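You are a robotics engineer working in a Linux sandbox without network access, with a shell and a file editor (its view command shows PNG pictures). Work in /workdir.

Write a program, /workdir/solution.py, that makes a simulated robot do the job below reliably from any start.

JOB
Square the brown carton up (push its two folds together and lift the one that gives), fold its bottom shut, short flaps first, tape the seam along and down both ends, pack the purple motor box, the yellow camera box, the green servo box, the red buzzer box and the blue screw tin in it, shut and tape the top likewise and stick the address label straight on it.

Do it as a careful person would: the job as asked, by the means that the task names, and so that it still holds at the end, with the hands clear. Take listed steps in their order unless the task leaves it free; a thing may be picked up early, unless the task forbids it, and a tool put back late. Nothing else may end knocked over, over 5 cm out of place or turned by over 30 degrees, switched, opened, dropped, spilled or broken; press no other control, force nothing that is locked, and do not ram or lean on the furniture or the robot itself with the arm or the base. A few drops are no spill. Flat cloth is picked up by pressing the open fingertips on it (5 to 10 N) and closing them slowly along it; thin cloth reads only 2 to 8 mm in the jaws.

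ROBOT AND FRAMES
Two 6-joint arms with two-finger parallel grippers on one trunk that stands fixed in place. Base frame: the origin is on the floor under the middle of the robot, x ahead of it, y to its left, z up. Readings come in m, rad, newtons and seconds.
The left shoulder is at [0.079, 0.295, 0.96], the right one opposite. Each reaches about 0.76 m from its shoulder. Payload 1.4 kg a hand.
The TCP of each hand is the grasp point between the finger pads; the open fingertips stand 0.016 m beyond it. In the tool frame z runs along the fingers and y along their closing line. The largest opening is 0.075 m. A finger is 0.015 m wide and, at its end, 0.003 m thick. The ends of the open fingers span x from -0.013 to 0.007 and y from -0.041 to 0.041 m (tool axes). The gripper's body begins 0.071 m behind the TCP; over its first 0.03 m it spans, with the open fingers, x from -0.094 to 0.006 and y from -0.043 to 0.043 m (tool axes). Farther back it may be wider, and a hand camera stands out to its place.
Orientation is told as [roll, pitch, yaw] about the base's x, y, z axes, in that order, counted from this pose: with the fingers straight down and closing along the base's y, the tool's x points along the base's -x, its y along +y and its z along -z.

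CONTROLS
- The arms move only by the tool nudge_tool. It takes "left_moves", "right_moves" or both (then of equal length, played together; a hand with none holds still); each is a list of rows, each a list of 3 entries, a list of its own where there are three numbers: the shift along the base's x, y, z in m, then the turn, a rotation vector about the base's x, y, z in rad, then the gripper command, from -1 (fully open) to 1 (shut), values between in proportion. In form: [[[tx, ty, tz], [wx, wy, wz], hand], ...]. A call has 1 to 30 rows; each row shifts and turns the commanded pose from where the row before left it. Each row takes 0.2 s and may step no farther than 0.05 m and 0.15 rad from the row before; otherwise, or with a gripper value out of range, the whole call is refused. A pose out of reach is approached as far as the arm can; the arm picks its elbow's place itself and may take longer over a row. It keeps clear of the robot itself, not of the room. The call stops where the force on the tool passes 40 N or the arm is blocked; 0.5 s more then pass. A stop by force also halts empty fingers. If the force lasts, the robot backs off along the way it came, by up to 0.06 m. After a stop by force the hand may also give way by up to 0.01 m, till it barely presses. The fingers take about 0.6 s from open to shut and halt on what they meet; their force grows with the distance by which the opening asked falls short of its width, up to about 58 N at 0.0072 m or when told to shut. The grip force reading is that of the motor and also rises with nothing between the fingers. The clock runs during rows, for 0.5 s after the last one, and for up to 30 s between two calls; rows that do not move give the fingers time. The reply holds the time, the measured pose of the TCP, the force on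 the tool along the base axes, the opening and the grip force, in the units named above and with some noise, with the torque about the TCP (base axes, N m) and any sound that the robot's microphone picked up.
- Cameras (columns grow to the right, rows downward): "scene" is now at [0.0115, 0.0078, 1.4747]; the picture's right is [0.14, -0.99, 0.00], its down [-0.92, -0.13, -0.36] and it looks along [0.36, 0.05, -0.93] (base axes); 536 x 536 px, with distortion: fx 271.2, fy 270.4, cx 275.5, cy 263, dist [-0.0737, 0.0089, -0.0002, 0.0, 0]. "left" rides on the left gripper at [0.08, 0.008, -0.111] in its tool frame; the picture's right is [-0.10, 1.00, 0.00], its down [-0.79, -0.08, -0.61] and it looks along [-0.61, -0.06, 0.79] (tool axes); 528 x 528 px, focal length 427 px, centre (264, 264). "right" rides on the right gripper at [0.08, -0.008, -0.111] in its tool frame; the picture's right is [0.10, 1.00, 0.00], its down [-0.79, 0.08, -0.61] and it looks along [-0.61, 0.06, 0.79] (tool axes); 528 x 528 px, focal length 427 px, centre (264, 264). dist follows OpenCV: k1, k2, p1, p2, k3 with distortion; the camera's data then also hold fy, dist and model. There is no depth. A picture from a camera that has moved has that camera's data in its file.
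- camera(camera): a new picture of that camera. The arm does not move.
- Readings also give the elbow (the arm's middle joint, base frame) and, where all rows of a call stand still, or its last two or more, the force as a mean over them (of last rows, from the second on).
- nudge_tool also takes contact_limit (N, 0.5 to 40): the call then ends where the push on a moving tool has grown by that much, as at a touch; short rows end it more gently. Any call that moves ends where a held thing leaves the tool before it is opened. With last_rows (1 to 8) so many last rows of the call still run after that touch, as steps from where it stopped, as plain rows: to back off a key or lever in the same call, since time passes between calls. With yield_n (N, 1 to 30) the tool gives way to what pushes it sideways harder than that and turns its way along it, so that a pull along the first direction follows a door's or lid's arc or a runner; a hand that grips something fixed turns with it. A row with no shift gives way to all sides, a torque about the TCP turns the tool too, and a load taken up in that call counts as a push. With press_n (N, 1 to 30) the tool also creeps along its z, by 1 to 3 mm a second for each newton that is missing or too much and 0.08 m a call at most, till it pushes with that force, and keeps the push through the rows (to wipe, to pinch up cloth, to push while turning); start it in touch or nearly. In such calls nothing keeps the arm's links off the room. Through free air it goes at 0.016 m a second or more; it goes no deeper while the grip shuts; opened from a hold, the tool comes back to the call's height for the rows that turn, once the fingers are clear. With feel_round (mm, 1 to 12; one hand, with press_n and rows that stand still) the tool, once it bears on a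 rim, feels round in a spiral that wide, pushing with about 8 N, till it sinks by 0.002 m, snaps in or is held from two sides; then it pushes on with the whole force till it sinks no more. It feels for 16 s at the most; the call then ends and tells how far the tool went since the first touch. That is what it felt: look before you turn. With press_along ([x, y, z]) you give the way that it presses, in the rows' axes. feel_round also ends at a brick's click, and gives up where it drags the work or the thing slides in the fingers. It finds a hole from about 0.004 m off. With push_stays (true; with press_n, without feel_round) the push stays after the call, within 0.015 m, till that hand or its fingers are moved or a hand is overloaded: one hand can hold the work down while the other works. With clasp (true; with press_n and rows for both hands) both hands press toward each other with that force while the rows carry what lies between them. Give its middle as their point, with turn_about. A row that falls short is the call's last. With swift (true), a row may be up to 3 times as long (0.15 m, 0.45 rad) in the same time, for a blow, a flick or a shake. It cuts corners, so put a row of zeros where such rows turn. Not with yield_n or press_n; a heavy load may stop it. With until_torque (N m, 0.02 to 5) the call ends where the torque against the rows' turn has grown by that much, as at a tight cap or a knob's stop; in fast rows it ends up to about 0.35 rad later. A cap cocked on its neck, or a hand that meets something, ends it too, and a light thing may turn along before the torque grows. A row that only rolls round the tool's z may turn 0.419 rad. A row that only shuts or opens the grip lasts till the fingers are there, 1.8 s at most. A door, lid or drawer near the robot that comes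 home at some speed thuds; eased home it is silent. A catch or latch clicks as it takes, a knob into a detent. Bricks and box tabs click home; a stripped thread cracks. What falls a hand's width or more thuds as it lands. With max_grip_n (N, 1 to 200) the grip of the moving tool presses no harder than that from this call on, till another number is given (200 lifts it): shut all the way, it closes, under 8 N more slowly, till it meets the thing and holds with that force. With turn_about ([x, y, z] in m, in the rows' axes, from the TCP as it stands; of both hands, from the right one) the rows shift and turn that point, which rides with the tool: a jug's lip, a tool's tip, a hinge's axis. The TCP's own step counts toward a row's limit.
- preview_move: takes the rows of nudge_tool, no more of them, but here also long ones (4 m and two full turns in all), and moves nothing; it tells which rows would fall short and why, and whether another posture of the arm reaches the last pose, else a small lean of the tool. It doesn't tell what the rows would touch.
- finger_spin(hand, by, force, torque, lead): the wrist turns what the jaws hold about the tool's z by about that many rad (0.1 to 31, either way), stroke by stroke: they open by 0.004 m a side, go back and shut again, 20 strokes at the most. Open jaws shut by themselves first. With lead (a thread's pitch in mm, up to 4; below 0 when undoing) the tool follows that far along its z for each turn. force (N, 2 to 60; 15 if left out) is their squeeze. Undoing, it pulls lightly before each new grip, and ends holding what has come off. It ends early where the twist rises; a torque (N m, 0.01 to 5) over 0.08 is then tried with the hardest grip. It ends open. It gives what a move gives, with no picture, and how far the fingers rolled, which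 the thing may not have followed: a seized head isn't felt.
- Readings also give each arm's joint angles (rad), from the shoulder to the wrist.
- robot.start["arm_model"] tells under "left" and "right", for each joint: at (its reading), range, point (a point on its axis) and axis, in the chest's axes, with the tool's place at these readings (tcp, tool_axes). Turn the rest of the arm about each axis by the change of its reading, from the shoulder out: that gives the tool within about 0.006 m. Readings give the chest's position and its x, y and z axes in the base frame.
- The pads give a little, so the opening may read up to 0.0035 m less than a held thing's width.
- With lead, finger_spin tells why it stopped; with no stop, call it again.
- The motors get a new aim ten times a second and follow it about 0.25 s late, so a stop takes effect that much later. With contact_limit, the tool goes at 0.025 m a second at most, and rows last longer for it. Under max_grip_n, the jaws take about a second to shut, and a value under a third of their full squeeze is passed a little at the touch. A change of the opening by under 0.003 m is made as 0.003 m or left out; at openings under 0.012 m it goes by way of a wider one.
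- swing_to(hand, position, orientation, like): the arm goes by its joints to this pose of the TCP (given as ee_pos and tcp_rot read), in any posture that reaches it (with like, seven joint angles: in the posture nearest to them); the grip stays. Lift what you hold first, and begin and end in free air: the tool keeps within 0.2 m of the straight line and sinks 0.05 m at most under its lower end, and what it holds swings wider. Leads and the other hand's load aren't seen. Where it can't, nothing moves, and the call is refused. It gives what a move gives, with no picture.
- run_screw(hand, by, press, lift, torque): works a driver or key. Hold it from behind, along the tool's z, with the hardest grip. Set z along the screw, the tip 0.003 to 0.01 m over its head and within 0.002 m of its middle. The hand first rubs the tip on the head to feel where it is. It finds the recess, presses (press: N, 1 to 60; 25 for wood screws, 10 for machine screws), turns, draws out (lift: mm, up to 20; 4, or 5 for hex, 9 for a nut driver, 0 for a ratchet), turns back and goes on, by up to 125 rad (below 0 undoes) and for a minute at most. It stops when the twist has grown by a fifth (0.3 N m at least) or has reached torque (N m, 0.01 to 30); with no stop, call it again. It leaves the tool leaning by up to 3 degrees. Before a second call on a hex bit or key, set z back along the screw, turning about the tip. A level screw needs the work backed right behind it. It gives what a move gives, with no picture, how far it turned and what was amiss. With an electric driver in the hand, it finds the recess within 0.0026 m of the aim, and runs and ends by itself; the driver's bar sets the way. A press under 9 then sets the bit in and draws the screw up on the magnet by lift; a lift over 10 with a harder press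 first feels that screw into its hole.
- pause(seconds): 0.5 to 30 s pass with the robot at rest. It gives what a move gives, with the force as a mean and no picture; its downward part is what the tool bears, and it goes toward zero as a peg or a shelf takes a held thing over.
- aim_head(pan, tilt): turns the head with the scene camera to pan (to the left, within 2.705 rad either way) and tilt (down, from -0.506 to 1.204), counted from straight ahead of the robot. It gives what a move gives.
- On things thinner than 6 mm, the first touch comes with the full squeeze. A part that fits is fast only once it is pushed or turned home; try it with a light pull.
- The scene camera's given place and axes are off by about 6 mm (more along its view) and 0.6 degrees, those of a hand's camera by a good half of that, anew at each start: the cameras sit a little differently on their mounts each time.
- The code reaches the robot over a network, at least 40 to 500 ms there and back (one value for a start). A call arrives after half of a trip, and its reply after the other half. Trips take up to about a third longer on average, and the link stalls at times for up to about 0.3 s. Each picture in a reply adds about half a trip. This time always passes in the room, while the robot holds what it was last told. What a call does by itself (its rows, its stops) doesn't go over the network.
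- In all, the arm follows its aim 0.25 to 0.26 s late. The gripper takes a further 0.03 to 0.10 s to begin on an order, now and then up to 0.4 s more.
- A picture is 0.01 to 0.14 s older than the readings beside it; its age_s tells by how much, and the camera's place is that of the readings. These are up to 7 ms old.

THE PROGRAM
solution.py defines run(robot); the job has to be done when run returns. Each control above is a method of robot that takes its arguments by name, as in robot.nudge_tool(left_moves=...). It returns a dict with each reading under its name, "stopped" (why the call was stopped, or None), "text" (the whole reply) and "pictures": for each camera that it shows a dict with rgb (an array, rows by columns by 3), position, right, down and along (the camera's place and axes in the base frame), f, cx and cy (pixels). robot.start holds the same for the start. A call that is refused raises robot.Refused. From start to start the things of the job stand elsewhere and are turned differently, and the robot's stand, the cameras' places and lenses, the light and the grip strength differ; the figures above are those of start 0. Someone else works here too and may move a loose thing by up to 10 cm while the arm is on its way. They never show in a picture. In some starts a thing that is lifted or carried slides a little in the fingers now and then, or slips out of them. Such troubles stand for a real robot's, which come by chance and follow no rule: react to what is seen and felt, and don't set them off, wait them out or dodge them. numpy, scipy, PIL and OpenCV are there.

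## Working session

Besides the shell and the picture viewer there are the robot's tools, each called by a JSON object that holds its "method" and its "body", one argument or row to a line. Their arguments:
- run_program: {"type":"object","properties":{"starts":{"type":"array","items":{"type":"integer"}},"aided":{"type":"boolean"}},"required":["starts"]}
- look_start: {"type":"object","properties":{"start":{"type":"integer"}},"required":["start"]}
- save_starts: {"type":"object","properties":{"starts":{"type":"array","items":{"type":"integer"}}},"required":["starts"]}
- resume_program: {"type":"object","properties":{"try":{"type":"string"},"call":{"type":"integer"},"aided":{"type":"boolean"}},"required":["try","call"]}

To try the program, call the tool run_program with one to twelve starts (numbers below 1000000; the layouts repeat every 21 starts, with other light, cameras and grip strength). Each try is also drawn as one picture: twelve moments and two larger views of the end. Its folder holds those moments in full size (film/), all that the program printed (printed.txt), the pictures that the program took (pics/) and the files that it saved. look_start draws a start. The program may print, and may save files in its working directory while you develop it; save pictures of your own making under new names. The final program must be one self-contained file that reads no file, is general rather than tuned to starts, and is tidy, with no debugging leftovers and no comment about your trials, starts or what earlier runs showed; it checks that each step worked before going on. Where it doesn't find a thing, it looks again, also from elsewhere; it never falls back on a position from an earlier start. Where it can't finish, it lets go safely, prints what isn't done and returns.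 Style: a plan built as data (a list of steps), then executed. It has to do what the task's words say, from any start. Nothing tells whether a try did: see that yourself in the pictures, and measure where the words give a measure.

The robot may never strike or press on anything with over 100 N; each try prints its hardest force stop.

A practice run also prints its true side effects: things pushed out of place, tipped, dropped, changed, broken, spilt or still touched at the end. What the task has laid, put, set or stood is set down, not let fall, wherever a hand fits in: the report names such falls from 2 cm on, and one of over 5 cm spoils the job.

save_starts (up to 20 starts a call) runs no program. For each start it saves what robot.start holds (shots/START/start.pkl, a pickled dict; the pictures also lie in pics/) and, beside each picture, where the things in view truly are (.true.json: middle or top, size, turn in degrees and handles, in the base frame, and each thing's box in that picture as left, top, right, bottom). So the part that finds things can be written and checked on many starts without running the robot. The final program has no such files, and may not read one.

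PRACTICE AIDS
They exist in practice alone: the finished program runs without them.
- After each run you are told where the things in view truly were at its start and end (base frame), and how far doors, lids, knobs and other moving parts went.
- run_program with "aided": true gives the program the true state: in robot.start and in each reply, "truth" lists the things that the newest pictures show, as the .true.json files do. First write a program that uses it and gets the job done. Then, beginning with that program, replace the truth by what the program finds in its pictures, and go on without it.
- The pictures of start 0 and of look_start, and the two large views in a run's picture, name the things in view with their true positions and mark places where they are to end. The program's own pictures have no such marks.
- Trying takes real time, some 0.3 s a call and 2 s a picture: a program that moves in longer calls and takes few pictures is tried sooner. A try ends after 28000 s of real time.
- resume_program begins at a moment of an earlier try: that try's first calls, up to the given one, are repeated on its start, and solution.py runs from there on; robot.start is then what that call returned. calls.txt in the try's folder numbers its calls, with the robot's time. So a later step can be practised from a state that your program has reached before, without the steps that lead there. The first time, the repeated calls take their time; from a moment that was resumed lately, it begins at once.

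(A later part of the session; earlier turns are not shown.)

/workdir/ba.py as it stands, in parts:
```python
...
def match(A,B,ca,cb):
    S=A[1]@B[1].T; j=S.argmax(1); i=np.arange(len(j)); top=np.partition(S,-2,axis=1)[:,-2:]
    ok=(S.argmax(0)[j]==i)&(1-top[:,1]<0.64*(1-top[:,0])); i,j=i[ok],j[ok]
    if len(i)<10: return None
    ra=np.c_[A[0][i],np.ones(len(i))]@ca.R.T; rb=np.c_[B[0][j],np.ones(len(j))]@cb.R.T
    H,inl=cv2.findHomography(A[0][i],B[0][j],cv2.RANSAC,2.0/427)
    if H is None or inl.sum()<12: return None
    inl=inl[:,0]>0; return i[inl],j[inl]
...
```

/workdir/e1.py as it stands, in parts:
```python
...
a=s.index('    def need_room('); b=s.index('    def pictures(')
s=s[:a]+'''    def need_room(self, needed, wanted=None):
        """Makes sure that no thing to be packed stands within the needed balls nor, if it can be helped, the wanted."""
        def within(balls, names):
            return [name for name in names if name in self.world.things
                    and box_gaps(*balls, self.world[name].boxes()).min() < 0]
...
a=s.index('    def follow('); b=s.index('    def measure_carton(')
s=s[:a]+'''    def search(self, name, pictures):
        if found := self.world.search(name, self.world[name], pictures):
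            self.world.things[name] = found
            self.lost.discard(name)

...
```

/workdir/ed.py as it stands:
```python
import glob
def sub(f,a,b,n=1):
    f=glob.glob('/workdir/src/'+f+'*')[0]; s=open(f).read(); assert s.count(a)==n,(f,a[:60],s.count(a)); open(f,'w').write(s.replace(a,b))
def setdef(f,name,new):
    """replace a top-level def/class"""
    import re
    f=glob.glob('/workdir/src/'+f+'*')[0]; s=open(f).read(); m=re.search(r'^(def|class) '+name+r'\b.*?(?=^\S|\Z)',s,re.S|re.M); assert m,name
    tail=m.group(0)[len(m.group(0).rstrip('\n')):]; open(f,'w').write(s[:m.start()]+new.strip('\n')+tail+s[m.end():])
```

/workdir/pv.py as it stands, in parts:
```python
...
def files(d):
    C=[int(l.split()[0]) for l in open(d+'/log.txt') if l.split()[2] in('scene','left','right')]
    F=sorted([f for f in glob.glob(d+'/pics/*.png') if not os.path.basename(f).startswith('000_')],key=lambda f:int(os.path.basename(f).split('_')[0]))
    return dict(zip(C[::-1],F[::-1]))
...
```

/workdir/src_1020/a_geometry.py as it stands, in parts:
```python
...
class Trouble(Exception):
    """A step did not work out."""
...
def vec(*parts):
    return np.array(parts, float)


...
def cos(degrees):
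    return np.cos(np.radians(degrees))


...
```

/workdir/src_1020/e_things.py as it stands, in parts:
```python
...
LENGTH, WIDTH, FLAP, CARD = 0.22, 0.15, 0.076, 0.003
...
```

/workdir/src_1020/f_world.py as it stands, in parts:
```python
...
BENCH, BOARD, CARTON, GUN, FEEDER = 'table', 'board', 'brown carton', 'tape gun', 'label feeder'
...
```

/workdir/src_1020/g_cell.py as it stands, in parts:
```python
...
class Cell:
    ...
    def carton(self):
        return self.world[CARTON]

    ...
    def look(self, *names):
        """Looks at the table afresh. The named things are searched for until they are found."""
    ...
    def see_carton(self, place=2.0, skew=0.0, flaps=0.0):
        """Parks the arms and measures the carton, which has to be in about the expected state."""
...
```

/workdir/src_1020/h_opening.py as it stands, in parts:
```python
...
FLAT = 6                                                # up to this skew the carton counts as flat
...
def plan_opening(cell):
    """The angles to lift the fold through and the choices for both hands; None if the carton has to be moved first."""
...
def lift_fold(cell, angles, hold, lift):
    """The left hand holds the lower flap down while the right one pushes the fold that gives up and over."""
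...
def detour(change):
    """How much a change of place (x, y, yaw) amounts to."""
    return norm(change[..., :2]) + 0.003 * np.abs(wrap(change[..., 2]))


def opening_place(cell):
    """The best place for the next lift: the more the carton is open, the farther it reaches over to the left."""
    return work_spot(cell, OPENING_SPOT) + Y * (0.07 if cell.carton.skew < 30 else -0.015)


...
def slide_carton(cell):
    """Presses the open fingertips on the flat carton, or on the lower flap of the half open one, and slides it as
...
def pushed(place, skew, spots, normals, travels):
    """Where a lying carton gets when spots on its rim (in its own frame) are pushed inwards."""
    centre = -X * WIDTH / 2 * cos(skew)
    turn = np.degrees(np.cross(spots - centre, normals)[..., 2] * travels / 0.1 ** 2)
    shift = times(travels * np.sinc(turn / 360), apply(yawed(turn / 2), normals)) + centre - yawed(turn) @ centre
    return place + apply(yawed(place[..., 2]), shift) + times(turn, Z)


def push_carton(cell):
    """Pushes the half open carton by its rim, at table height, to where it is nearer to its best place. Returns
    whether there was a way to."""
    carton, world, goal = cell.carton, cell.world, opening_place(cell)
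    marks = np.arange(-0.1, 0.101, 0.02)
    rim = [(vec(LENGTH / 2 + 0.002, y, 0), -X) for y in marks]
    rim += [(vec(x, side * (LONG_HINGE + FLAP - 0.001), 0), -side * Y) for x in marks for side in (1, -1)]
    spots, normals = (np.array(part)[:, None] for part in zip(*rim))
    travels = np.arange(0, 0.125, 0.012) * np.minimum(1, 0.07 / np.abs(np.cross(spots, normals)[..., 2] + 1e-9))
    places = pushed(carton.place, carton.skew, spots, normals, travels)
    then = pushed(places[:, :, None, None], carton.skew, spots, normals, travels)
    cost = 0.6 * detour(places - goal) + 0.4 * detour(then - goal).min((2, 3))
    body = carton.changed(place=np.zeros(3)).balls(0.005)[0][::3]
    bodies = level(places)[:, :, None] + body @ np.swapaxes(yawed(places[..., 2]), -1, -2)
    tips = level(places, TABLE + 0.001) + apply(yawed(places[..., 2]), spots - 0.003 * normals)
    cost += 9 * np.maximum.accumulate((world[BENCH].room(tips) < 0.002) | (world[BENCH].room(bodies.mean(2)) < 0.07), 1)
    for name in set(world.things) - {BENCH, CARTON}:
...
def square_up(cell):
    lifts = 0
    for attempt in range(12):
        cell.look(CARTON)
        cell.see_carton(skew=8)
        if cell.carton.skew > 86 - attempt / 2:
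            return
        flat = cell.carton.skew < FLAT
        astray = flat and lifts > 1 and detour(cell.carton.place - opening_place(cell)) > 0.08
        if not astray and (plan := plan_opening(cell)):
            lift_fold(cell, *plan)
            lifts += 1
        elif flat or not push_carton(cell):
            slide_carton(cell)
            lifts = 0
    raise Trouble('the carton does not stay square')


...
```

View /workdir/runs/104_start32/film.png

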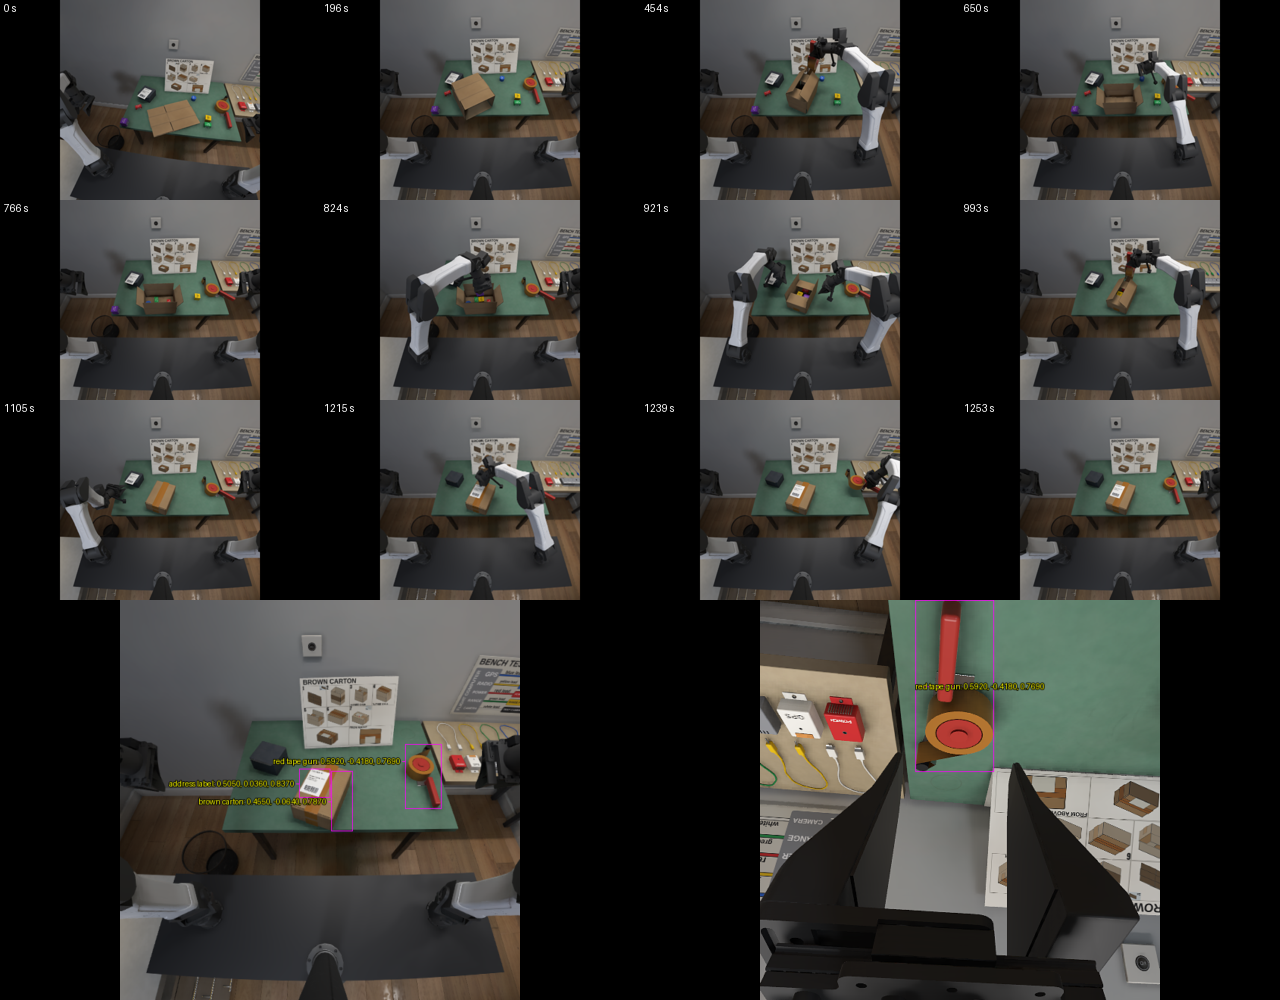

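```bash
cd /workdir; cat > endv.py <<'EOF'
"""endv.py RUNNO : per start, close-ups of taped bottom, packed carton, taped top, end"""
import sys,glob,cv2,numpy as np,pv,re
R=[]
for d in sorted(glob.glob(f'runs/{sys.argv[1]}_*')):
    M=pv.files(d); S={int(m[1]):int(m[2]) for l in open(d+'/steps.txt') if (m:=re.match(r'\[(\d+)\] c(\d+)',l))}; I=[]
    for k in (8,16,20,22):
        if k not in S: I.append(np.zeros((240,240,3),np.uint8)); continue
        c=min([c for c in M if c>=S[k] and 'scene' in M[c]] or [max(M)]); im=cv2.imread(M[c])
        im=cv2.resize(im[190:330,200:340],(240,240),interpolation=cv2.INTER_CUBIC); I.append(im)
    cv2.putText(I[0],d.split('start')[1],(4,18),0,0.6,(255,255,255),2); R.append(np.hstack(I))
R+=[R[0]*0]*(len(R)%2)
cv2.imwrite('v/a.png',np.vstack([np.hstack(R[i:i+2]) for i in range(0,len(R),2)]))
EOF
python endv.py 104
```

```text
(no output)
```

View /workdir/v/a.png

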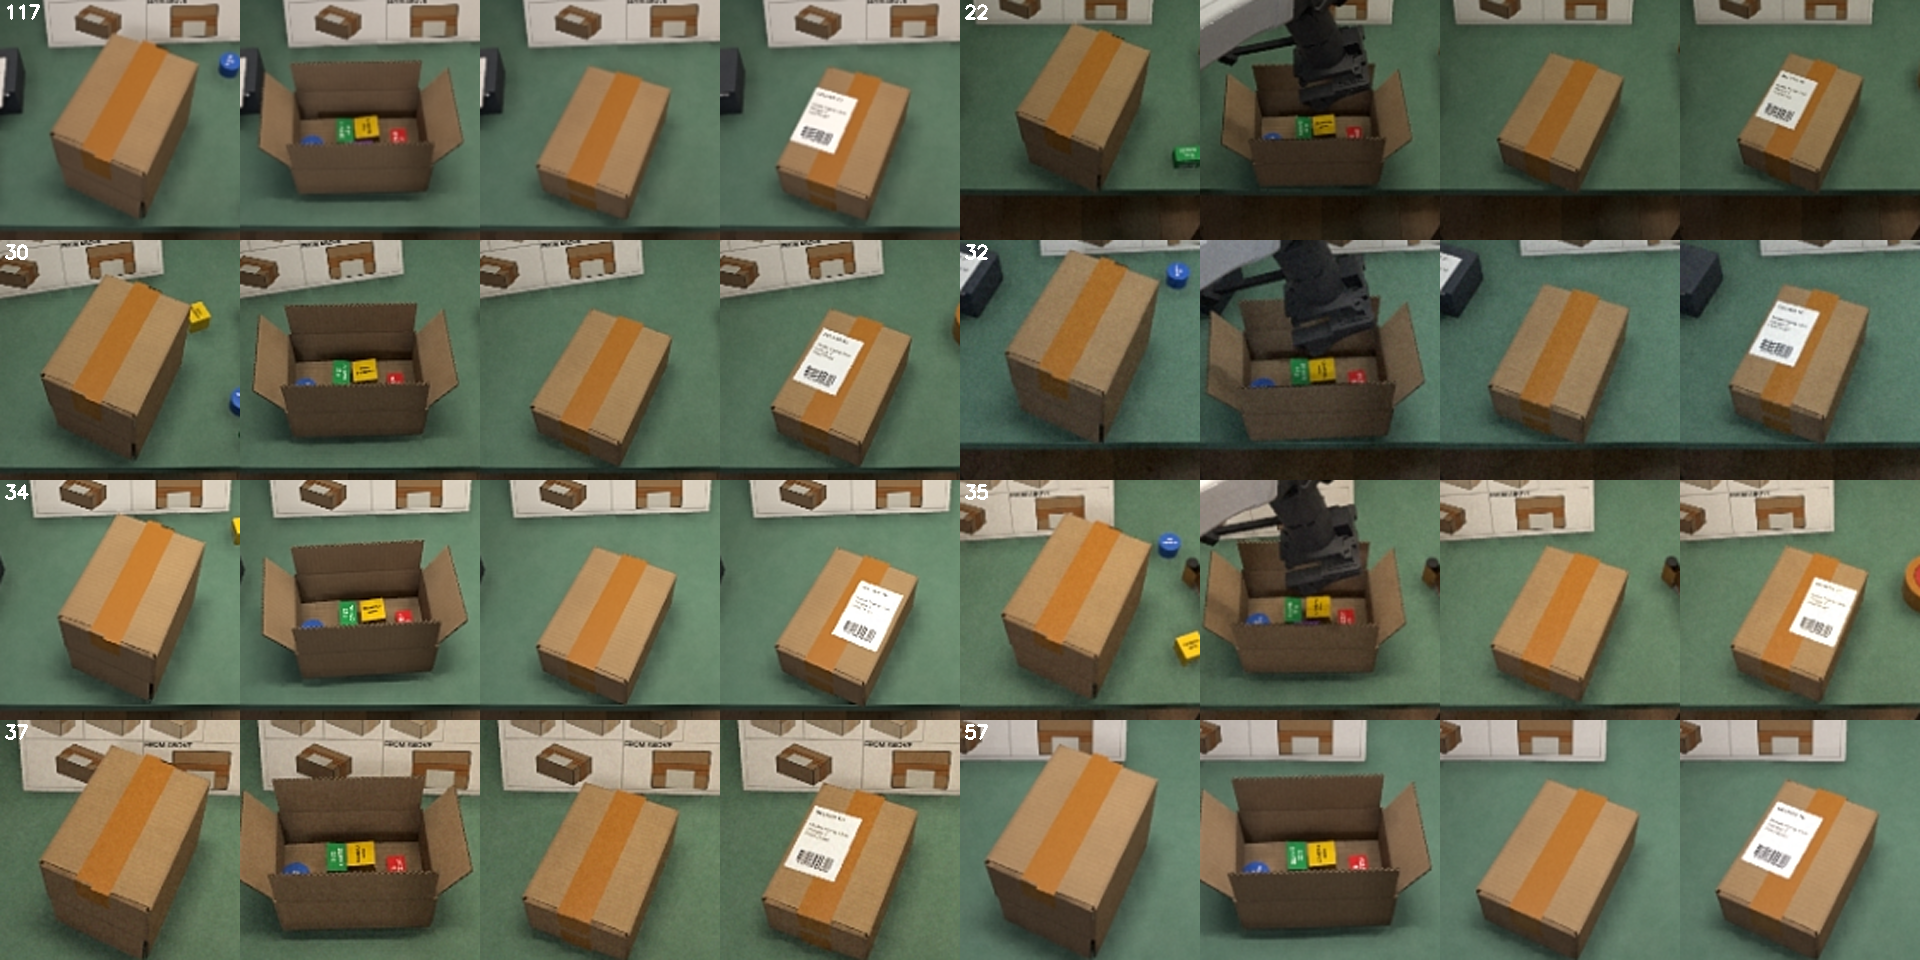

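```bash
cd /workdir; sed -i 's/^Roller.felt=.*/&\n_rq=dv.require\ndv.require=lambda c,m:None if "missed its flap" in m else _rq(c,m)/' dry.py; awk '$1=="see" && $2<660 {printf "%s %s %s | ", $2,$4,$5}' runs/104_start34/log.txt; echo; grep -v "^   " runs/104_start34/log.txt | sed -n '200,245p' | cut -c1-140; sed -n '1,/^def fouling/p' src/h_opening.py
```

```text
45 0.449,0.061,179 sk2 | 121 0.449,0.062,179 sk2 | 136 0.414,0.063,160 sk3 | 151 0.433,0.028,149 sk2 | 166 0.415,0.092,141 sk2 | 182 0.415,0.092,141 sk2 | 197 0.442,0.049,130 sk2 | 212 0.443,0.049,129 sk2 | 227 0.445,0.050,129 sk2 | 242 0.447,0.054,128 sk2 | 257 0.446,0.054,125 sk2 | 272 0.447,0.054,124 sk2 | 287 0.447,0.055,124 sk2 | 302 0.447,0.055,124 sk2 | 317 0.447,0.055,124 sk2 | 332 0.446,0.055,124 sk2 | 347 0.447,0.056,123 sk2 | 363 0.447,0.056,122 sk2 | 378 0.447,0.056,122 sk2 | 393 0.447,0.056,122 sk2 | 408 0.447,0.056,122 sk2 | 423 0.447,0.056,122 sk2 | 438 0.446,0.057,121 sk2 | 453 0.447,0.058,120 sk2 | 468 0.447,0.059,120 sk2 | 483 0.447,0.059,120 sk2 | 498 0.447,0.060,119 sk2 | 513 0.447,0.061,119 sk2 | 528 0.447,0.061,118 sk2 | 544 0.447,0.061,118 sk2 | 559 0.448,0.061,117 sk2 | 574 0.451,0.075,110 sk2 | 608 0.459,0.084,111 sk53 | 624 0.459,0.085,111 sk53 | 638 0.488,0.029,91 sk48 | 
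200 361 3 slide_carton:1710/follow:549 lF[0 0 2] o74.7 467.4,26.5,19.5  
201 362 1 slide_carton:1710/follow:549 lF[-7  4  9] o74.5 468.8,27.0,10.8  
202 363 2 slide_carton:1712/press:553 lF[-7  4 17] o74.3 468.8,27.7,9.6  
203 364 2 slide_carton:1712/press:553 lF[-7  4 17] o74.3 470.9,30.0,9.7  
204 365 2 slide_carton:1712/press:553 lF[-6  6 18] o74.3 472.6,31.9,9.6  
205 366 2 slide_carton:1712/press:553 lF[-7  6 17] o74.3 475.6,34.8,9.3  
206 367 2 slide_carton:1712/press:553 lF[-6  5 17] o74.3 479.0,37.3,9.2  
207 368 2 slide_carton:1712/press:553 lF[-6  4 14] o74.5 482.5,39.6,8.9  
208 369 2 slide_carton:1712/press:553 lF[ 5 -1 17] o74.5 484.6,40.7,8.3  
209 369 1 slide_carton:1712/press:553 lF[ 5 -2 18] o74.3 483.5,40.9,8.8  
210 371 6 square_up:1785/slide_carton:1714 lF[ 1  0 -2] o74.7 478.2,45.3,46.4  
211 375 17 park:1335/travel:1313 lF[3 1 2] o74.7 337.6,419.9,295.2  
212 0 scene square_up:1775/look:1387   
213 381 17 slide_carton:1708/travel:1313 lF[-7  3  0] o74.7 467.5,25.7,54.0  
214 0 scene slide_carton:1709/confirm:1407   
215 383 3 slide_carton:1710/follow:549 lF[-1  0  2] o74.7 467.4,26.7,19.7  
216 384 1 slide_carton:1710/follow:549 lF[-6  4  8] o74.5 470.1,26.1,11.1  
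217 384 2 slide_carton:1712/press:553 lF[-5  2 17] o74.5 469.7,27.0,9.4  
218 385 2 slide_carton:1712/press:553 lF[-7  4 17] o74.3 471.9,29.5,8.9  
219 386 2 slide_carton:1712/press:553 lF[-6  4 17] o74.3 473.9,32.4,9.2  
220 387 2 slide_carton:1712/press:553 lF[-6  5 18] o74.3 476.1,34.2,9.1  
221 388 2 slide_carton:1712/press:553 lF[-5  6 16] o74.5 479.0,36.4,8.8  
222 390 2 slide_carton:1712/press:553 lF[-5  6 16] o74.5 482.5,38.5,8.4  
223 390 2 slide_carton:1712/press:553 lF[ 3 -3 17] o74.5 481.8,39.6,8.6  
224 391 1 slide_carton:1712/press:553 lF[ 5 -4 18] o74.3 481.6,40.4,9.0  
225 393 6 square_up:1785/slide_carton:1714 lF[ 1  0 -2] o74.7 478.3,45.6,47.3  
226 397 17 park:1335/travel:1313 lF[3 0 3] o74.7 338.0,420.8,295.5  
227 0 scene square_up:1775/look:1387   
228 403 17 slide_carton:1708/travel:1313 lF[-6  4  2] o74.7 469.4,27.7,53.9  
229 0 scene slide_carton:1709/confirm:1407   
230 405 3 slide_carton:1710/follow:549 lF[-1  0  2] o74.7 469.4,27.9,19.3  
231 405 1 slide_carton:1710/follow:549 lF[-7  5  8] o74.5 471.8,26.7,10.8  
232 406 2 slide_carton:1712/press:553 lF[ 1  1 18] o74.5 471.0,26.8,9.2  
233 407 2 slide_carton:1712/press:553 lF[-5  4 16] o74.3 473.6,30.1,9.2  
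234 408 2 slide_carton:1712/press:553 lF[-2  2 18] o74.5 476.0,32.2,9.1  
235 410 2 slide_carton:1712/press:553 lF[-6  5 16] o74.3 478.1,34.1,8.9  
236 410 2 slide_carton:1712/press:553 lF[-5  5 15] o74.5 481.1,36.0,8.8  
237 411 2 slide_carton:1712/press:553 lF[ 0 -1 16] o74.5 481.4,36.8,8.6  
238 412 2 slide_carton:1712/press:553 lF[ 4 -5 18] o74.3 479.5,36.6,9.3  
239 413 1 slide_carton:1712/press:553 lF[ 5 -6 17] o74.3 479.2,37.5,9.8  
240 415 6 square_up:1785/slide_carton:1714 lF[-1  0 -2] o74.7 478.5,45.4,48.2  
241 419 17 park:1335/travel:1313 lF[3 1 2] o74.7 337.3,421.1,295.4  
242 0 scene square_up:1775/look:1387   
243 425 17 slide_carton:1708/travel:1313 lF[-7  4  0] o74.7 471.6,31.2,53.5  
244 0 scene slide_carton:1709/confirm:1407   
245 426 3 slide_carton:1710/follow:549 lF[0 0 1] o74.7 471.5,30.9,19.4  

# ---------------------------------------------------------------------------------------------------------------------
# Squaring the carton up and standing it on end
# ---------------------------------------------------------------------------------------------------------------------

OVERFOLD = 133                                          # the folds spring back from here to square
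FLAT = 6                                                # up to this skew the carton counts as flat
ON_LEDGE, ON_TOP = 0.0030, 0.0105                       # heights of fingertips that press on the flat carton
PINCH = 0.057                                           # how far from its hinge a flap is pinched


def lying_frame(carton):
    """The middle of the wall on the table, the way to the fold that stays down, and the way to the bottom flaps."""
    p, R = Thing.pose(carton)
    return level(p, TABLE), R[:, 0], R[:, 1]


def lean_limit(cell):
    """How far the lying carton can be folded over before it meets something."""
    boxes, (middle, along, _) = cell.world.boxes(CARTON, BENCH, BOARD), lying_frame(cell.carton)
    for skew in range(80, OVERFOLD + 3, 3):
        centres, radii = cell.carton.changed(skew=skew).balls(0.01)
        overhang = (centres - middle) @ along > LENGTH / 2 + 0.005
        if overhang.any() and box_gaps(centres[overhang], radii[overhang], boxes).min() < 0:
            return skew - 5
    return OVERFOLD


def plan_hold(cell, swing, last):
    """Waypoints for the left fingertips: over the table, before the lower flap, at the upper layer's edge, down on
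    the lower flap, and away. While the carton is flat, that flap juts out by a narrow ledge only."""
    (middle, along, near), skew = lying_frame(cell.carton), cell.carton.skew
    roomy = int(skew > 30)
    pitch, aside, turn = options((32, 36, 40, 28) + (46, 52) * roomy, (-0.015,) + (0.02, 0.05) * roomy, (1, -1))
    inside = np.minimum((0.12 * tan(min(skew, 45)) - 0.004) * tan(pitch - 12), 0.008)
    out = vec(0.133, 0.131, 0.119, 0.113, 0.136) - inside * vec(0, 0, 1, 1, 0) + 0.008 * sin(swing)
    up = vec(0.03, 0.0068, 0.0068, 0.0025, 0.04) + inside * vec(0, 0.6, 0.5, 0, 0)
    R = yawed(-swing) @ tool(leaning(-near, pitch), times(turn, along))
    poses = at(middle + times(aside, along) + times(out, near) + times(up, Z), R, TIP)
    swept = [plate for angle in np.linspace(60, last, 6) for plate in cell.carton.changed(skew=angle).boxes()[3:]]
    backed = cell.world[BENCH].room(middle + times(aside, along) + times(out[:, 3:4], near)) > 0.001 - 0.02 * roomy
    cost = 0.005 * (np.abs(pitch - 32) + swing) + aside + np.where(backed, 0, np.inf)
    return cell.choose('left', poses, 0, cost, (CARTON, BENCH), swept)


def plan_lift(cell, angles, hold):
    """Waypoints for the right fingertips: high and low over the table, beside the fold that gives, and along its arc."""
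    (middle, along, near), arm = lying_frame(cell.carton), cell.rig.arms['left']
    lean, pitch, aside, turn = options((30, 38, 45), range(0, 50, 12), (-0.015, 0, 0.015, 0.03), (1, -1))
    a, up = np.r_[[angles[0]] * 3, angles], np.r_[0.035, 0.014, 0, 0 * angles]
    reach = np.r_[0.166, 0.166, 0.162, np.interp(angles, (0, 20, 100, OVERFOLD), (0.14, 0.136, 0.136, 0.13))]
    points = (middle - along * LENGTH / 2 + times(aside, near) - times(reach * cos(a), along)
              + times(0.001 + 0.008 * sin(pitch) + reach * sin(a) + up, Z))
    lean = np.minimum(lean + a, np.interp(a, (110, OVERFOLD), (45, 34)))
    R = tool(leaning(along, lean) - times(tan(pitch), near), times(turn, near))
    cost = 0.004 * pitch - 0.006 * lean[:, 3:4] - 2 * aside
    return cell.choose('right', at(points, R, TIP), 0, cost, (CARTON, BENCH),
                       other=arm.balls(arm.joints(*hold.way[3]), hand_balls(0)))


def plan_opening(cell):
    """The angles to lift the fold through and the choices for both hands; None if the carton has to be moved first."""
    skew, limit = cell.carton.skew, lean_limit(cell)
    for last in [OVERFOLD] * (limit == OVERFOLD) + [min(limit, 105)] * int(skew < 30):
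        holds = [hold for swing in (0, 20, 40) if (hold := plan_hold(cell, swing, last)).way]
        for first in sorted({max(skew - below, 0) for below in (20, 11)}):
            angles = np.linspace(first, last, 2 + int((last - skew) / 11))
            pairs = [(hold, lift) for hold in holds if (lift := plan_lift(cell, angles, hold)).way]
            if pairs:
                return angles, *map(best_of, max(pairs, key=lambda pair: pair[0].score + pair[1].score))
    return None


def press_down(cell, pose, lead):
    """Lowers the left fingertips until they touch, and presses without letting them slip back. Returns the height at
    which they come to rest."""
    rig, near = cell.rig, lying_frame(cell.carton)[2]
    rig.go({'left': shifted(pose, lead - 0.0035 * Z)}, step=0.002, hold=1)
    touch = rig.pose('left')[0] + level(lead) - 0.0015 * near, pose[1]
    rig.go({'left': rig.arms['left'].pressing(touch, 9 * Z + 1.5 * near)}, step=0.003, hold=2)
    return rig.place_of('left')[2] - TABLE


def hold_flap_down(cell, before, edge, down):
    """Slides the left fingertips in over the lower flap and presses on it. On the flat carton they feel for the upper
    layer's height first, and push against its edge as they sink; their height then tells if they are on the ledge."""
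    rig, servo, near = cell.rig, Servo(cell.rig), lying_frame(cell.carton)[2]
    if cell.carton.skew >= FLAT:
        servo.follow('left', [before, before, edge, edge], 0.006)
        press_down(cell, down, servo.lead['left'])
        return
    top = shifted(down, (ON_TOP - ON_LEDGE) * Z - 0.006 * near)
    servo.follow('left', [shifted(top, 0.009 * Z), shifted(top, 0.004 * Z)])
    error = np.clip(press_down(cell, top, level(servo.lead['left'])) - ON_TOP, -0.005, 0.004)
    rig.go({'left': [shifted(top, 0.003 * Z), shifted(top, 0.01 * Z), shifted(before, 0.012 * Z)]}, step=0.005)
    rise = error - 0.0018
    for attempt, deeper in enumerate((0.006, 0.014, 0.022)):
        if attempt:
            rig.go({'left': shifted(edge, servo.lead['left'] + 0.004 * Z - (deeper - 0.014) * near)}, step=0.008)
        start, end = before[0] - (deeper - 0.006) * near, edge[0] - deeper * near
        for u in (0, 0, 0.35, 0.7, 1):
            servo.go({'left': (start + (end - start) * u + rise * Z, before[1])})
        over_ledge = press_down(cell, shifted(down, error * Z - deeper * near), servo.lead['left']) - ON_LEDGE - error
        if -0.002 < over_ledge < 0.0035:
            break
        rise -= 0.0015 * (over_ledge > 0)


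def layers_gape(carton, picture):
    """Whether the left hand's picture shows the dark edge of the upper layer well apart from that of the lower one."""
    middle, along, near = lying_frame(carton)
    out = np.linspace(0.125, 0.03, 96)
    pixels = picture.project(middle + times(np.linspace(-0.1, 0.1, 21), along)[:, None] + times(out, near) + CARD * Z)
    pixels = pixels[sample(picture.clear, pixels).min(1) > 0.9]
    if len(pixels) < 2:
        return True
    red, green, _ = np.moveaxis(sample(picture.image, pixels), 2, 0)
    lower = out[np.argmax(red > green, 1)]
    upper = np.where(red < 0.5 * np.percentile(red, 95), out, 1).min(1)
    return np.median(lower - upper) > 0.016


def lift_fold(cell, angles, hold, lift):
    """The left hand holds the lower flap down while the right one pushes the fold that gives up and over."""
    ways = {'right': lift.way, 'left': hold.way}
    (_, over, beside, *arc), held = cell.approach_carton(ways, (0, 0), 'left').values()
    rig, before, servo, done = cell.rig, cell.carton, Servo(cell.rig, 0.015), 0
    hold_flap_down(cell, *held[1:4])
    try:
        servo.follow('right', [over, beside], 0.008)
        servo.lead['right'] += Z * max(rig.reply['right_ft_force'][2] - 5, 0) / 2000
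        for done, (angle, pose) in enumerate(zip(angles, arc)):
            if angle < 65:
                rig.go({'right': shifted(pose, servo.lead['right'])}, step=0.008)
            else:
                servo.go({'right': pose}, step=0.012)
            if before.skew < FLAT and done == 3 and not layers_gape(before, *cell.pictures('left')):
                return
        rig.call('pause', seconds=12)
        cell.expect(CARTON, skew=np.interp(angles[-1], (100, OVERFOLD), (50, 90)))
        cell.outcomes = [cell.carton] + [before.changed(skew=skew) for skew in (2, 22, 38, 56, 74)]
    finally:
        back = [pose for angle, pose in zip(angles[:done + 1], arc) if angle > cell.carton.skew - 28][::-1] or [over]
        rig.move({'right': back + [shifted(back[-1], -0.06 * back[-1][1][:, 2])]}, 0.02)
        rig.move({'left': [held[2], held[1], held[4]]}, 0.015)


def detour(change):
    """How much a change of place (x, y, yaw) amounts to."""
    return norm(change[..., :2]) + 0.003 * np.abs(wrap(change[..., 2]))


def opening_place(cell):
    """The best place for the next lift: the more the carton is open, the farther it reaches over to the left."""
    return work_spot(cell, OPENING_SPOT) + Y * (0.07 if cell.carton.skew < 30 else -0.015)


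def fouling(boxes, poses, balls, least=0.003):
```

```bash
cd /workdir; python - <<'EOF'
from ed import *
sub('h',"""    centre = -X * WIDTH / 2 * cos(skew)
    turn = np.degrees(np.cross(spots - centre, normals)[..., 2] * travels / 0.1 ** 2)
""","""    centre, radius = -X * WIDTH / 2 * cos(skew), 0.13 if skew < FLAT else 0.1
    turn = np.degrees(np.cross(spots - centre, normals)[..., 2] * travels / radius ** 2)
""")
sub('h','''"""Pushes the half open carton by its rim, at table height, to where it is nearer to its best place. Returns
    whether there was a way to."""''','''"""Pushes the lying carton by its rim, at table height, to where it is nearer to its best place. Returns whether
    there was a way to."""''')
sub('h',"""    marks = np.arange(-0.1, 0.101, 0.02)
    rim = [(vec(LENGTH / 2 + 0.002, y, 0), -X) for y in marks]
""","""    marks = np.arange(-0.1, 0.101, 0.02)
    rim = [(vec(LENGTH / 2 + 0.002, y, 0), -X) for y in marks]
    if carton.skew < FLAT:
        marks = np.r_[marks, -0.16, -0.19, -0.22, -0.25]
""")
sub('h',"""        elif flat or not push_carton(cell):
            slide_carton(cell)
            lifts = 0
""","""        else:
            lifts = 0
            if not push_carton(cell):
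                slide_carton(cell)
""")
EOF
(LAST=2 NOISE=1 python dry.py 4 4 4 > f1.txt 2>&1 &  LAST=2 NOISE=2 python dry.py 13 13 13 > f2.txt 2>&1; wait); cat f1.txt f2.txt; LAST=2 NOISE=3 python dry.py 13 | cut -c1-600
```

```text
4 163s/7s [1] aside blue 0.25, slide 0.48,0.12,91
4 273s/12s [1] aside blue 0.25, slide 0.48,0.12,88, aside green 0.03, aside yellow 0.02, push 0.49,0.03,89
4 160s/6s [1] aside blue 0.26, slide 0.46,0.12,89
13 524s/23s [1] aside blue 0.05, aside yellow 0.04, aside purple 0.04, push 0.44,0.06,167, push 0.49,0.06,158, aside yellow 0.17, push 0.50,0.08,148, push 0.49,0.06,147, push 0.50,0.07,144, push 0.49,0.06,145, push 0.50,0.07,133, push 0.51,0.08,126, push 0.52,0.09,125, aside blue 0.06, aside green 0.28, slide 0.48,0.10,91, STUCK green 0.00, aside yellow 0.04, aside blue 0.02, push 0.49,0.01,91
13 464s/20s [1] aside blue 0.07, aside yellow 0.05, aside purple 0.05, push_carton:l m0.08, push 0.45,0.06,171, aside yellow 0.17, aside purple 0.14, push 0.47,0.12,148, push_carton:l m0.04, push 0.46,0.11,153, push 0.45,0.10,148, push 0.43,0.07,132, aside blue 0.02, push 0.47,0.09,116, push 0.52,0.12,101, push 0.56,0.03,102 [2] aside green 0.21
13 409s/16s [1] aside blue 0.05, aside yellow 0.04, aside purple 0.05, push 0.44,0.04,162, push 0.47,0.09,143, aside yellow 0.17, push 0.50,0.08,131, push 0.50,0.08,125, push 0.55,0.11,109, aside blue 0.05, push 0.59,0.02,96 [2] aside green 0.22
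13 531s/24s [1] aside blue 0.05, aside yellow 0.04, aside purple 0.05, push_carton:l m0.25 s-0.20, push 0.44,0.05,162, push_carton:l m0.43 s0.16, push 0.47,0.10,142, aside yellow 0.16, aside purple 0.06, push_carton:l m0.82 s0.06, push 0.49,0.10,141, push_carton:l m0.82 s-0.05, push 0.50,0.09,137, aside blue 0.19, STUCK green 0.00, push_carton:l m0.15 s-0.25, push 0.48,0.08,135, push_carton:l m0.78 s0.16, push 0.50,0.10,127, aside blue 0.05, push_carton:l m0.84 s-0.02, push 0.51,0.09,120, push_carton:l m0.89 s0.16, push 0.58,0.12,96, plan_opening:l m1.08 s0.24, plan_opening:r m0.47 s0.19, push
```

View /workdir/v/a.png

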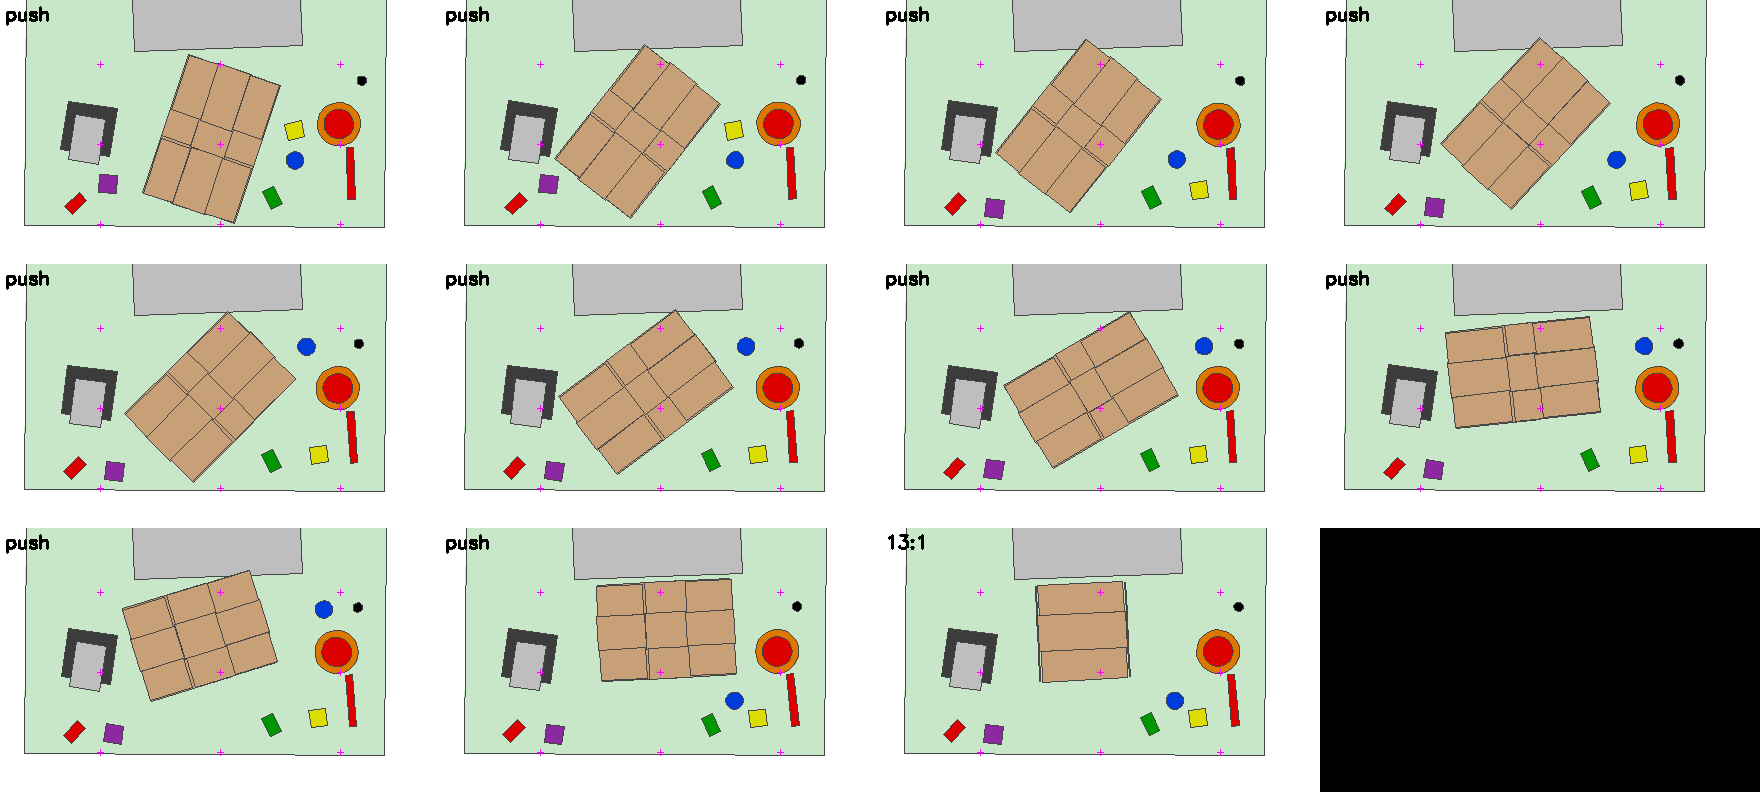

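```bash
cd /workdir; python - <<'EOF'
from ed import *
setdef('h','square_up','''def square_up(cell):
    """Lifts the fold until the carton stays square, and moves the carton where it has not the room for that. A flat
    one is slid as long as it follows the fingers; else it is pushed."""
    lifts, last_place = 0, np.zeros(3)
    for attempt in range(12):
        cell.look(CARTON)
        cell.see_carton(skew=8)
        place, flat = cell.carton.place, cell.carton.skew < FLAT
        if cell.carton.skew > 86 - attempt / 2:
            return
        astray = flat and lifts > 1 and detour(place - opening_place(cell)) > 0.08
        if not astray and (plan := plan_opening(cell)):
            lift_fold(cell, *plan)
            lifts += 1
            continue
        if flat and detour(place - last_place) > 0.03 or not push_carton(cell):
            slide_carton(cell)
        lifts, last_place = 0, place
    raise Trouble('the carton does not stay square')
''')
EOF
grep -v "^   " runs/104_start30/log.txt | sed -n '655,676p' | cut -c1-170; cat src/l_label.py
```

```text
655 1219 3 tape_seam:2681/lay_gun:2432 rF[-5  0  0] o21.8 492.3,-379.9,12.5  
656 1220 4 tape_seam:2681/lay_gun:2434 rF[-4  3  2] o49.8 498.4,-375.9,18.0  
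657 1222 4 tape_seam:2681/lay_gun:2436 rF[ 0  0 -2] o49.8 493.1,-381.1,93.4  
658 1227 22 park:1335/travel:1313 rF[1 1 0] o49.8 340.2,-418.1,298.7  
659 0 scene tape_seam:2669/look:1387   
660 1234 18 take_label:2758/travel:1313 lF[0 0 3] o32.0 452.5,384.6,79.3  
661 0 left take_label:2759/confirm:1407   
662 0 scene take_label:2759/confirm:1407   
663 1235 1 take_label:2760/follow:549 lF[ 2  0 -2] o32.0 446.6,385.4,78.6  
664 1237 3 take_label:2760/follow:549 lF[-2 -1  2] o32.0 467.0,399.2,81.8  
665 1238 2 take_label:2760/follow:549 lF[-2  0  2] o32.0 480.8,400.7,77.9  
666 1239 2 take_label:2760/follow:549 lF[-3 -1  3] o32.0 495.1,403.1,76.9  
667 1240 2 take_label:2760/follow:549 lF[-3 -1  4] o32.0 502.9,405.3,75.2  
668 1241 4 lay_label:2780/take_label:2761 lF[-3  0  3] o0.0 506.6,406.4,84.0 stopped in row 2 (left hand): the force on the tool passed i 
669 1242 1 take_label:2762/follow:549 lF[ 3  1 -1] o0.0 503.8,406.8,84.9  
670 1243 3 take_label:2762/follow:549 lF[ 3  0 -4] o0.0 490.4,403.3,97.8  
671 1245 5 take_label:2762/follow:549 lF[ 2  0 -3] o0.0 479.5,398.8,128.7  
672 1247 4 take_label:2762/follow:549 lF[ 3  0 -2] o0.0 469.2,393.5,155.6  
673 1248 6 take_label:2762/follow:549 lF[ 0 -1 -2] o0.0 454.2,396.2,193.7  
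674 1252 16 lay_label:2783/travel:1313 lF[-3  3  2] o0.0 428.3,45.3,185.1  
675 0 scene carton_stays:2771/confirm:1407   
676 1254 3 lay_label:2789/follow:549 lF[0 0 3] o0.0 430.9,49.3,167.5  

# ---------------------------------------------------------------------------------------------------------------------
# The label
# ---------------------------------------------------------------------------------------------------------------------

LABEL_BITE = 0.018                                      # how far the fingertips reach over the label's free end
LABEL_ASIDE = 0.033                                     # from the seam to the label's middle


def label_axes(ahead, slope, swing, turn):
    """Tool axes with the jaws above and below a label that slopes down ahead; the fingers are swung in its plane."""
    down, across = times(cos(slope), ahead) - times(sin(slope), Z), np.cross(Z, ahead)
    return tool(times(cos(swing), down) + times(sin(swing), across),
                times(turn * cos(swing), across) - times(turn * sin(swing), down))


def taking_poses(feeder, slope, swing, turn):
    """Waypoints for the left hand to pinch the label's free end and to pull it off the feeder."""
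    centre, A = feeder.pose()
    s = LABEL_BITE - LABEL[0] / 2 - vec(0.058, 0.038, 0.023, 0.01, 0, 0.002, 0.01, 0.023, 0.038, 0.048)
    z = vec(0.005, 0, 0, 0, 0, 0.012, 0.03, 0.055, 0.08, 0.12)
    return at(centre - times(s, A[:, 0]) + times(z, Z), label_axes(-A[:, 0], slope, swing, turn), TIP)


def laying_poses(carton, slope, swing, turn, side):
    """Waypoints for the left hand to lay the label on one side of the seam, far end first, and to draw back."""
    ahead, z = carton.side(X)[2], vec(0.1, 0.08, 0.068, 0.055, 0.04, 0.025, 0.014, 0.007)
    s = np.r_[[-0.02] * 3, LABEL[0] / 2 - np.sqrt((LABEL[0] - LABEL_BITE) ** 2 - z[3:] ** 2)]
    s, z = np.r_[s, s[-1] - vec(0.008, 0.016, 0.025, 0.04, 0.06)], np.r_[z, 0.0146, 0.016, 0.018, 0.021, 0.05]
    points = label_middle(carton, side) + times(s, ahead) + times(z, Z)
    return at(points, label_axes(ahead, np.maximum(slope - 6, 22), swing, turn), TIP)


def label_middle(carton, side):
    return carton.pose()[0] + HALF[2] * Z + times(side * LABEL_ASIDE, np.cross(Z, carton.side(X)[2]))


def plan_label(cell, grip=None):
    """The grip on the label (slope, swing, turn), the left hand's waypoints for taking and for laying it, and the
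    right hand's for pressing it on. With a grip given, the label has been taken already."""
    carton, balls = cell.carton, hand_balls(0.03)
    *grips, side = options(*(np.reshape(grip, (3, 1)) if grip else ((20, 28, 36), range(-60, 61, 15), (-1, 1))), (1, -1))
    taking, laying = ([np.broadcast_to(part, poses[0].shape + part.shape[3:]) for part in poses] for poses in
                      (taking_poses(cell.world[FEEDER], *grips), laying_poses(carton, *grips, side)))
    whole = [Box(*carton.pose(), HALF)]
    cost = 0.01 * grips[0] + 0.003 * np.abs(grips[1]) + 0.03 * (grips[2] - side)
    cost += fouling(whole, laying, balls[balls[:, 2] < -0.05], 0) + (0 if grip else fouling(whole, taking, balls, 0.012))
    poses = laying if grip else [np.concatenate(pair, 1) for pair in zip(taking, laying)]
    choice = best_of(cell.choose('left', poses, 0.03, cost, (FEEDER, CARTON), [Box(*carton.pose(), HALF - 0.024 * Z)]))
    taking, laying = choice.way[:-laying[0].shape[1]], choice.way[-laying[0].shape[1]:]
    ahead, arm = carton.side(X)[2], cell.rig.arms['left']
    points = label_middle(carton, side[choice.index, 0]) + times(vec(0.038, 0.005), ahead)
    dabs = plan_dabs(cell, 'right', points, ahead, range(0, 360, 30), arm.balls(arm.joints(*laying[7]), hand_balls(0.014)))
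    return [values[choice.index, 0] for values in grips], taking, laying, best_of(dabs).way


def plan_dabs(cell, hand, points, ahead, swings, other=None):
    """A choice of waypoints for the fingertips: over, close to and on each of some points on the carton."""
    across = np.cross(Z, ahead)
    pitch, swing, turn = options((10, 20, 30, 40), swings, (1, -1))
    R = tool(leaning(yawed(swing) @ across, pitch), times(turn, across))
    poses = at((points[:, None] + times(vec(0.022, 0.008, 0), Z)).reshape(-1, 3), R, TIP + 0.002 * Z)
    top = Box(*cell.carton.pose(), HALF - 0.022 * Z)
    return cell.choose(hand, poses, 0, 0.003 * pitch, (CARTON,), [top], other, 0.02)


def dab(cell, hand, way):
    """Presses the fingertips on a point."""
    servo = Servo(cell.rig)
    servo.go({hand: way[1]}, step=0.02)
    servo.lead[hand] = level(servo.lead[hand])
    servo.press({hand: way[2:]}, {hand: 8 * Z}, step=0.006, hold=1)


def take_label(cell, taking, laying):
    rig, servo, ahead = cell.rig, Servo(cell.rig), cell.carton.side(X)[2]
    cell.travel('left', taking[0], 0.032)
    taking = cell.confirm(FEEDER, taking, 'left', 'scene')
    servo.follow('left', taking[:5], 0.008)
    rig.jaws('left', 0, max_grip_n=200)
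    servo.follow('left', taking[5:], 0.008)
    cell.expect(FEEDER, loaded=False)
    cell.load['left'] = np.array([np.r_[TIP + (s * ahead + y * np.cross(Z, ahead) + z * Z) @ laying[0][1], 0.02]
                                  for y in (-0.02, 0.02) for s, z in ((0.02, -0.012), (0.06, -0.045))])


def carton_stays(cell):
    """Whether the carton is still where it was; if it is not, its new place is taken over."""
    try:
        cell.confirm(CARTON, [], 'scene')
    except Moved:
        return False
    return True


def lay_label(cell):
    """The left hand lays the label down, far end first; the right one presses it on before the left one lets go."""
    rig, servo, (grip, taking, laying, dabs) = cell.rig, Servo(cell.rig), plan_label(cell)
    take_label(cell, taking, laying)
    try:
        for _ in range(3):
            cell.travel('left', laying[0])
            if carton_stays(cell):
                break
            laying, dabs = plan_label(cell, grip)[2:]
    finally:
        cell.load['left'] = NO_LOAD
    servo.follow('left', laying[1:8], 0.008)
    cell.travel('right', dabs[0], 0)
    dab(cell, 'right', dabs[:3])
    rig.go({'right': [dabs[1], dabs[0]]}, step=0.02)
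    dab(cell, 'right', dabs[3:])
    rig.jaws('left', 0.014)
    servo.follow('left', laying[8:], 0.008)
    rig.go({'right': [dabs[4], dabs[3]]}, step=0.02)


def press_label(cell, label):
    """Presses the label on, spot by spot, since rubbing would drag the carton along."""
    middle, R = label.pose()
    across = np.tile((0.026, 0, -0.026, -0.026, 0, 0.026), 3)[:15]
    points = middle + np.c_[np.linspace(0.049, -0.049, 15), across, [-0.001] * 15] @ R.T
    choice = best_of(*(plan_dabs(cell, hand, points, R[:, 0], (0, 180)) for hand in SIDE))
    hand, way = choice.hand, choice.way
    cell.travel(hand, way[0], 0)
    for i in range(0, len(way), 3):
        dab(cell, hand, way[i:i + 3])
        cell.rig.go({hand: [way[i]] + way[i + 3:i + 4]}, step=0.015)


def find_label(cell):
    cell.look(CARTON)
    middle, R = cell.carton.pose()
    places = [level(middle + side * LABEL_ASIDE * R[:, 1], cell.carton.place[2]) for side in (1, -1)]
    label, result = max((cell.world.refine(CARTON, Label(place), cell.pictures('scene'), 2) for place in places),
                        key=lambda pair: pair[1].match)
    require(result.match > GOOD_MATCH, 'the label is not on the carton')
    return label


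def stick_label(cell):
    cell.look(CARTON)
    feeder, result = cell.world.refine(FEEDER, cell.world[FEEDER].changed(loaded=True), cell.pictures('scene'))
    if result.match > GOOD_MATCH:
        cell.world.things[FEEDER] = feeder
        lay_label(cell)
    label = find_label(cell)
    for _ in range(2):
        press_label(cell, label)
        before, label = label, find_label(cell)
        if norm(label.place[:2] - before.place[:2]) < 0.012:
            break
    if abs(wrap(label.place[2] - cell.carton.place[2], 180)) > 8:
        print('The label is not straight.')
```

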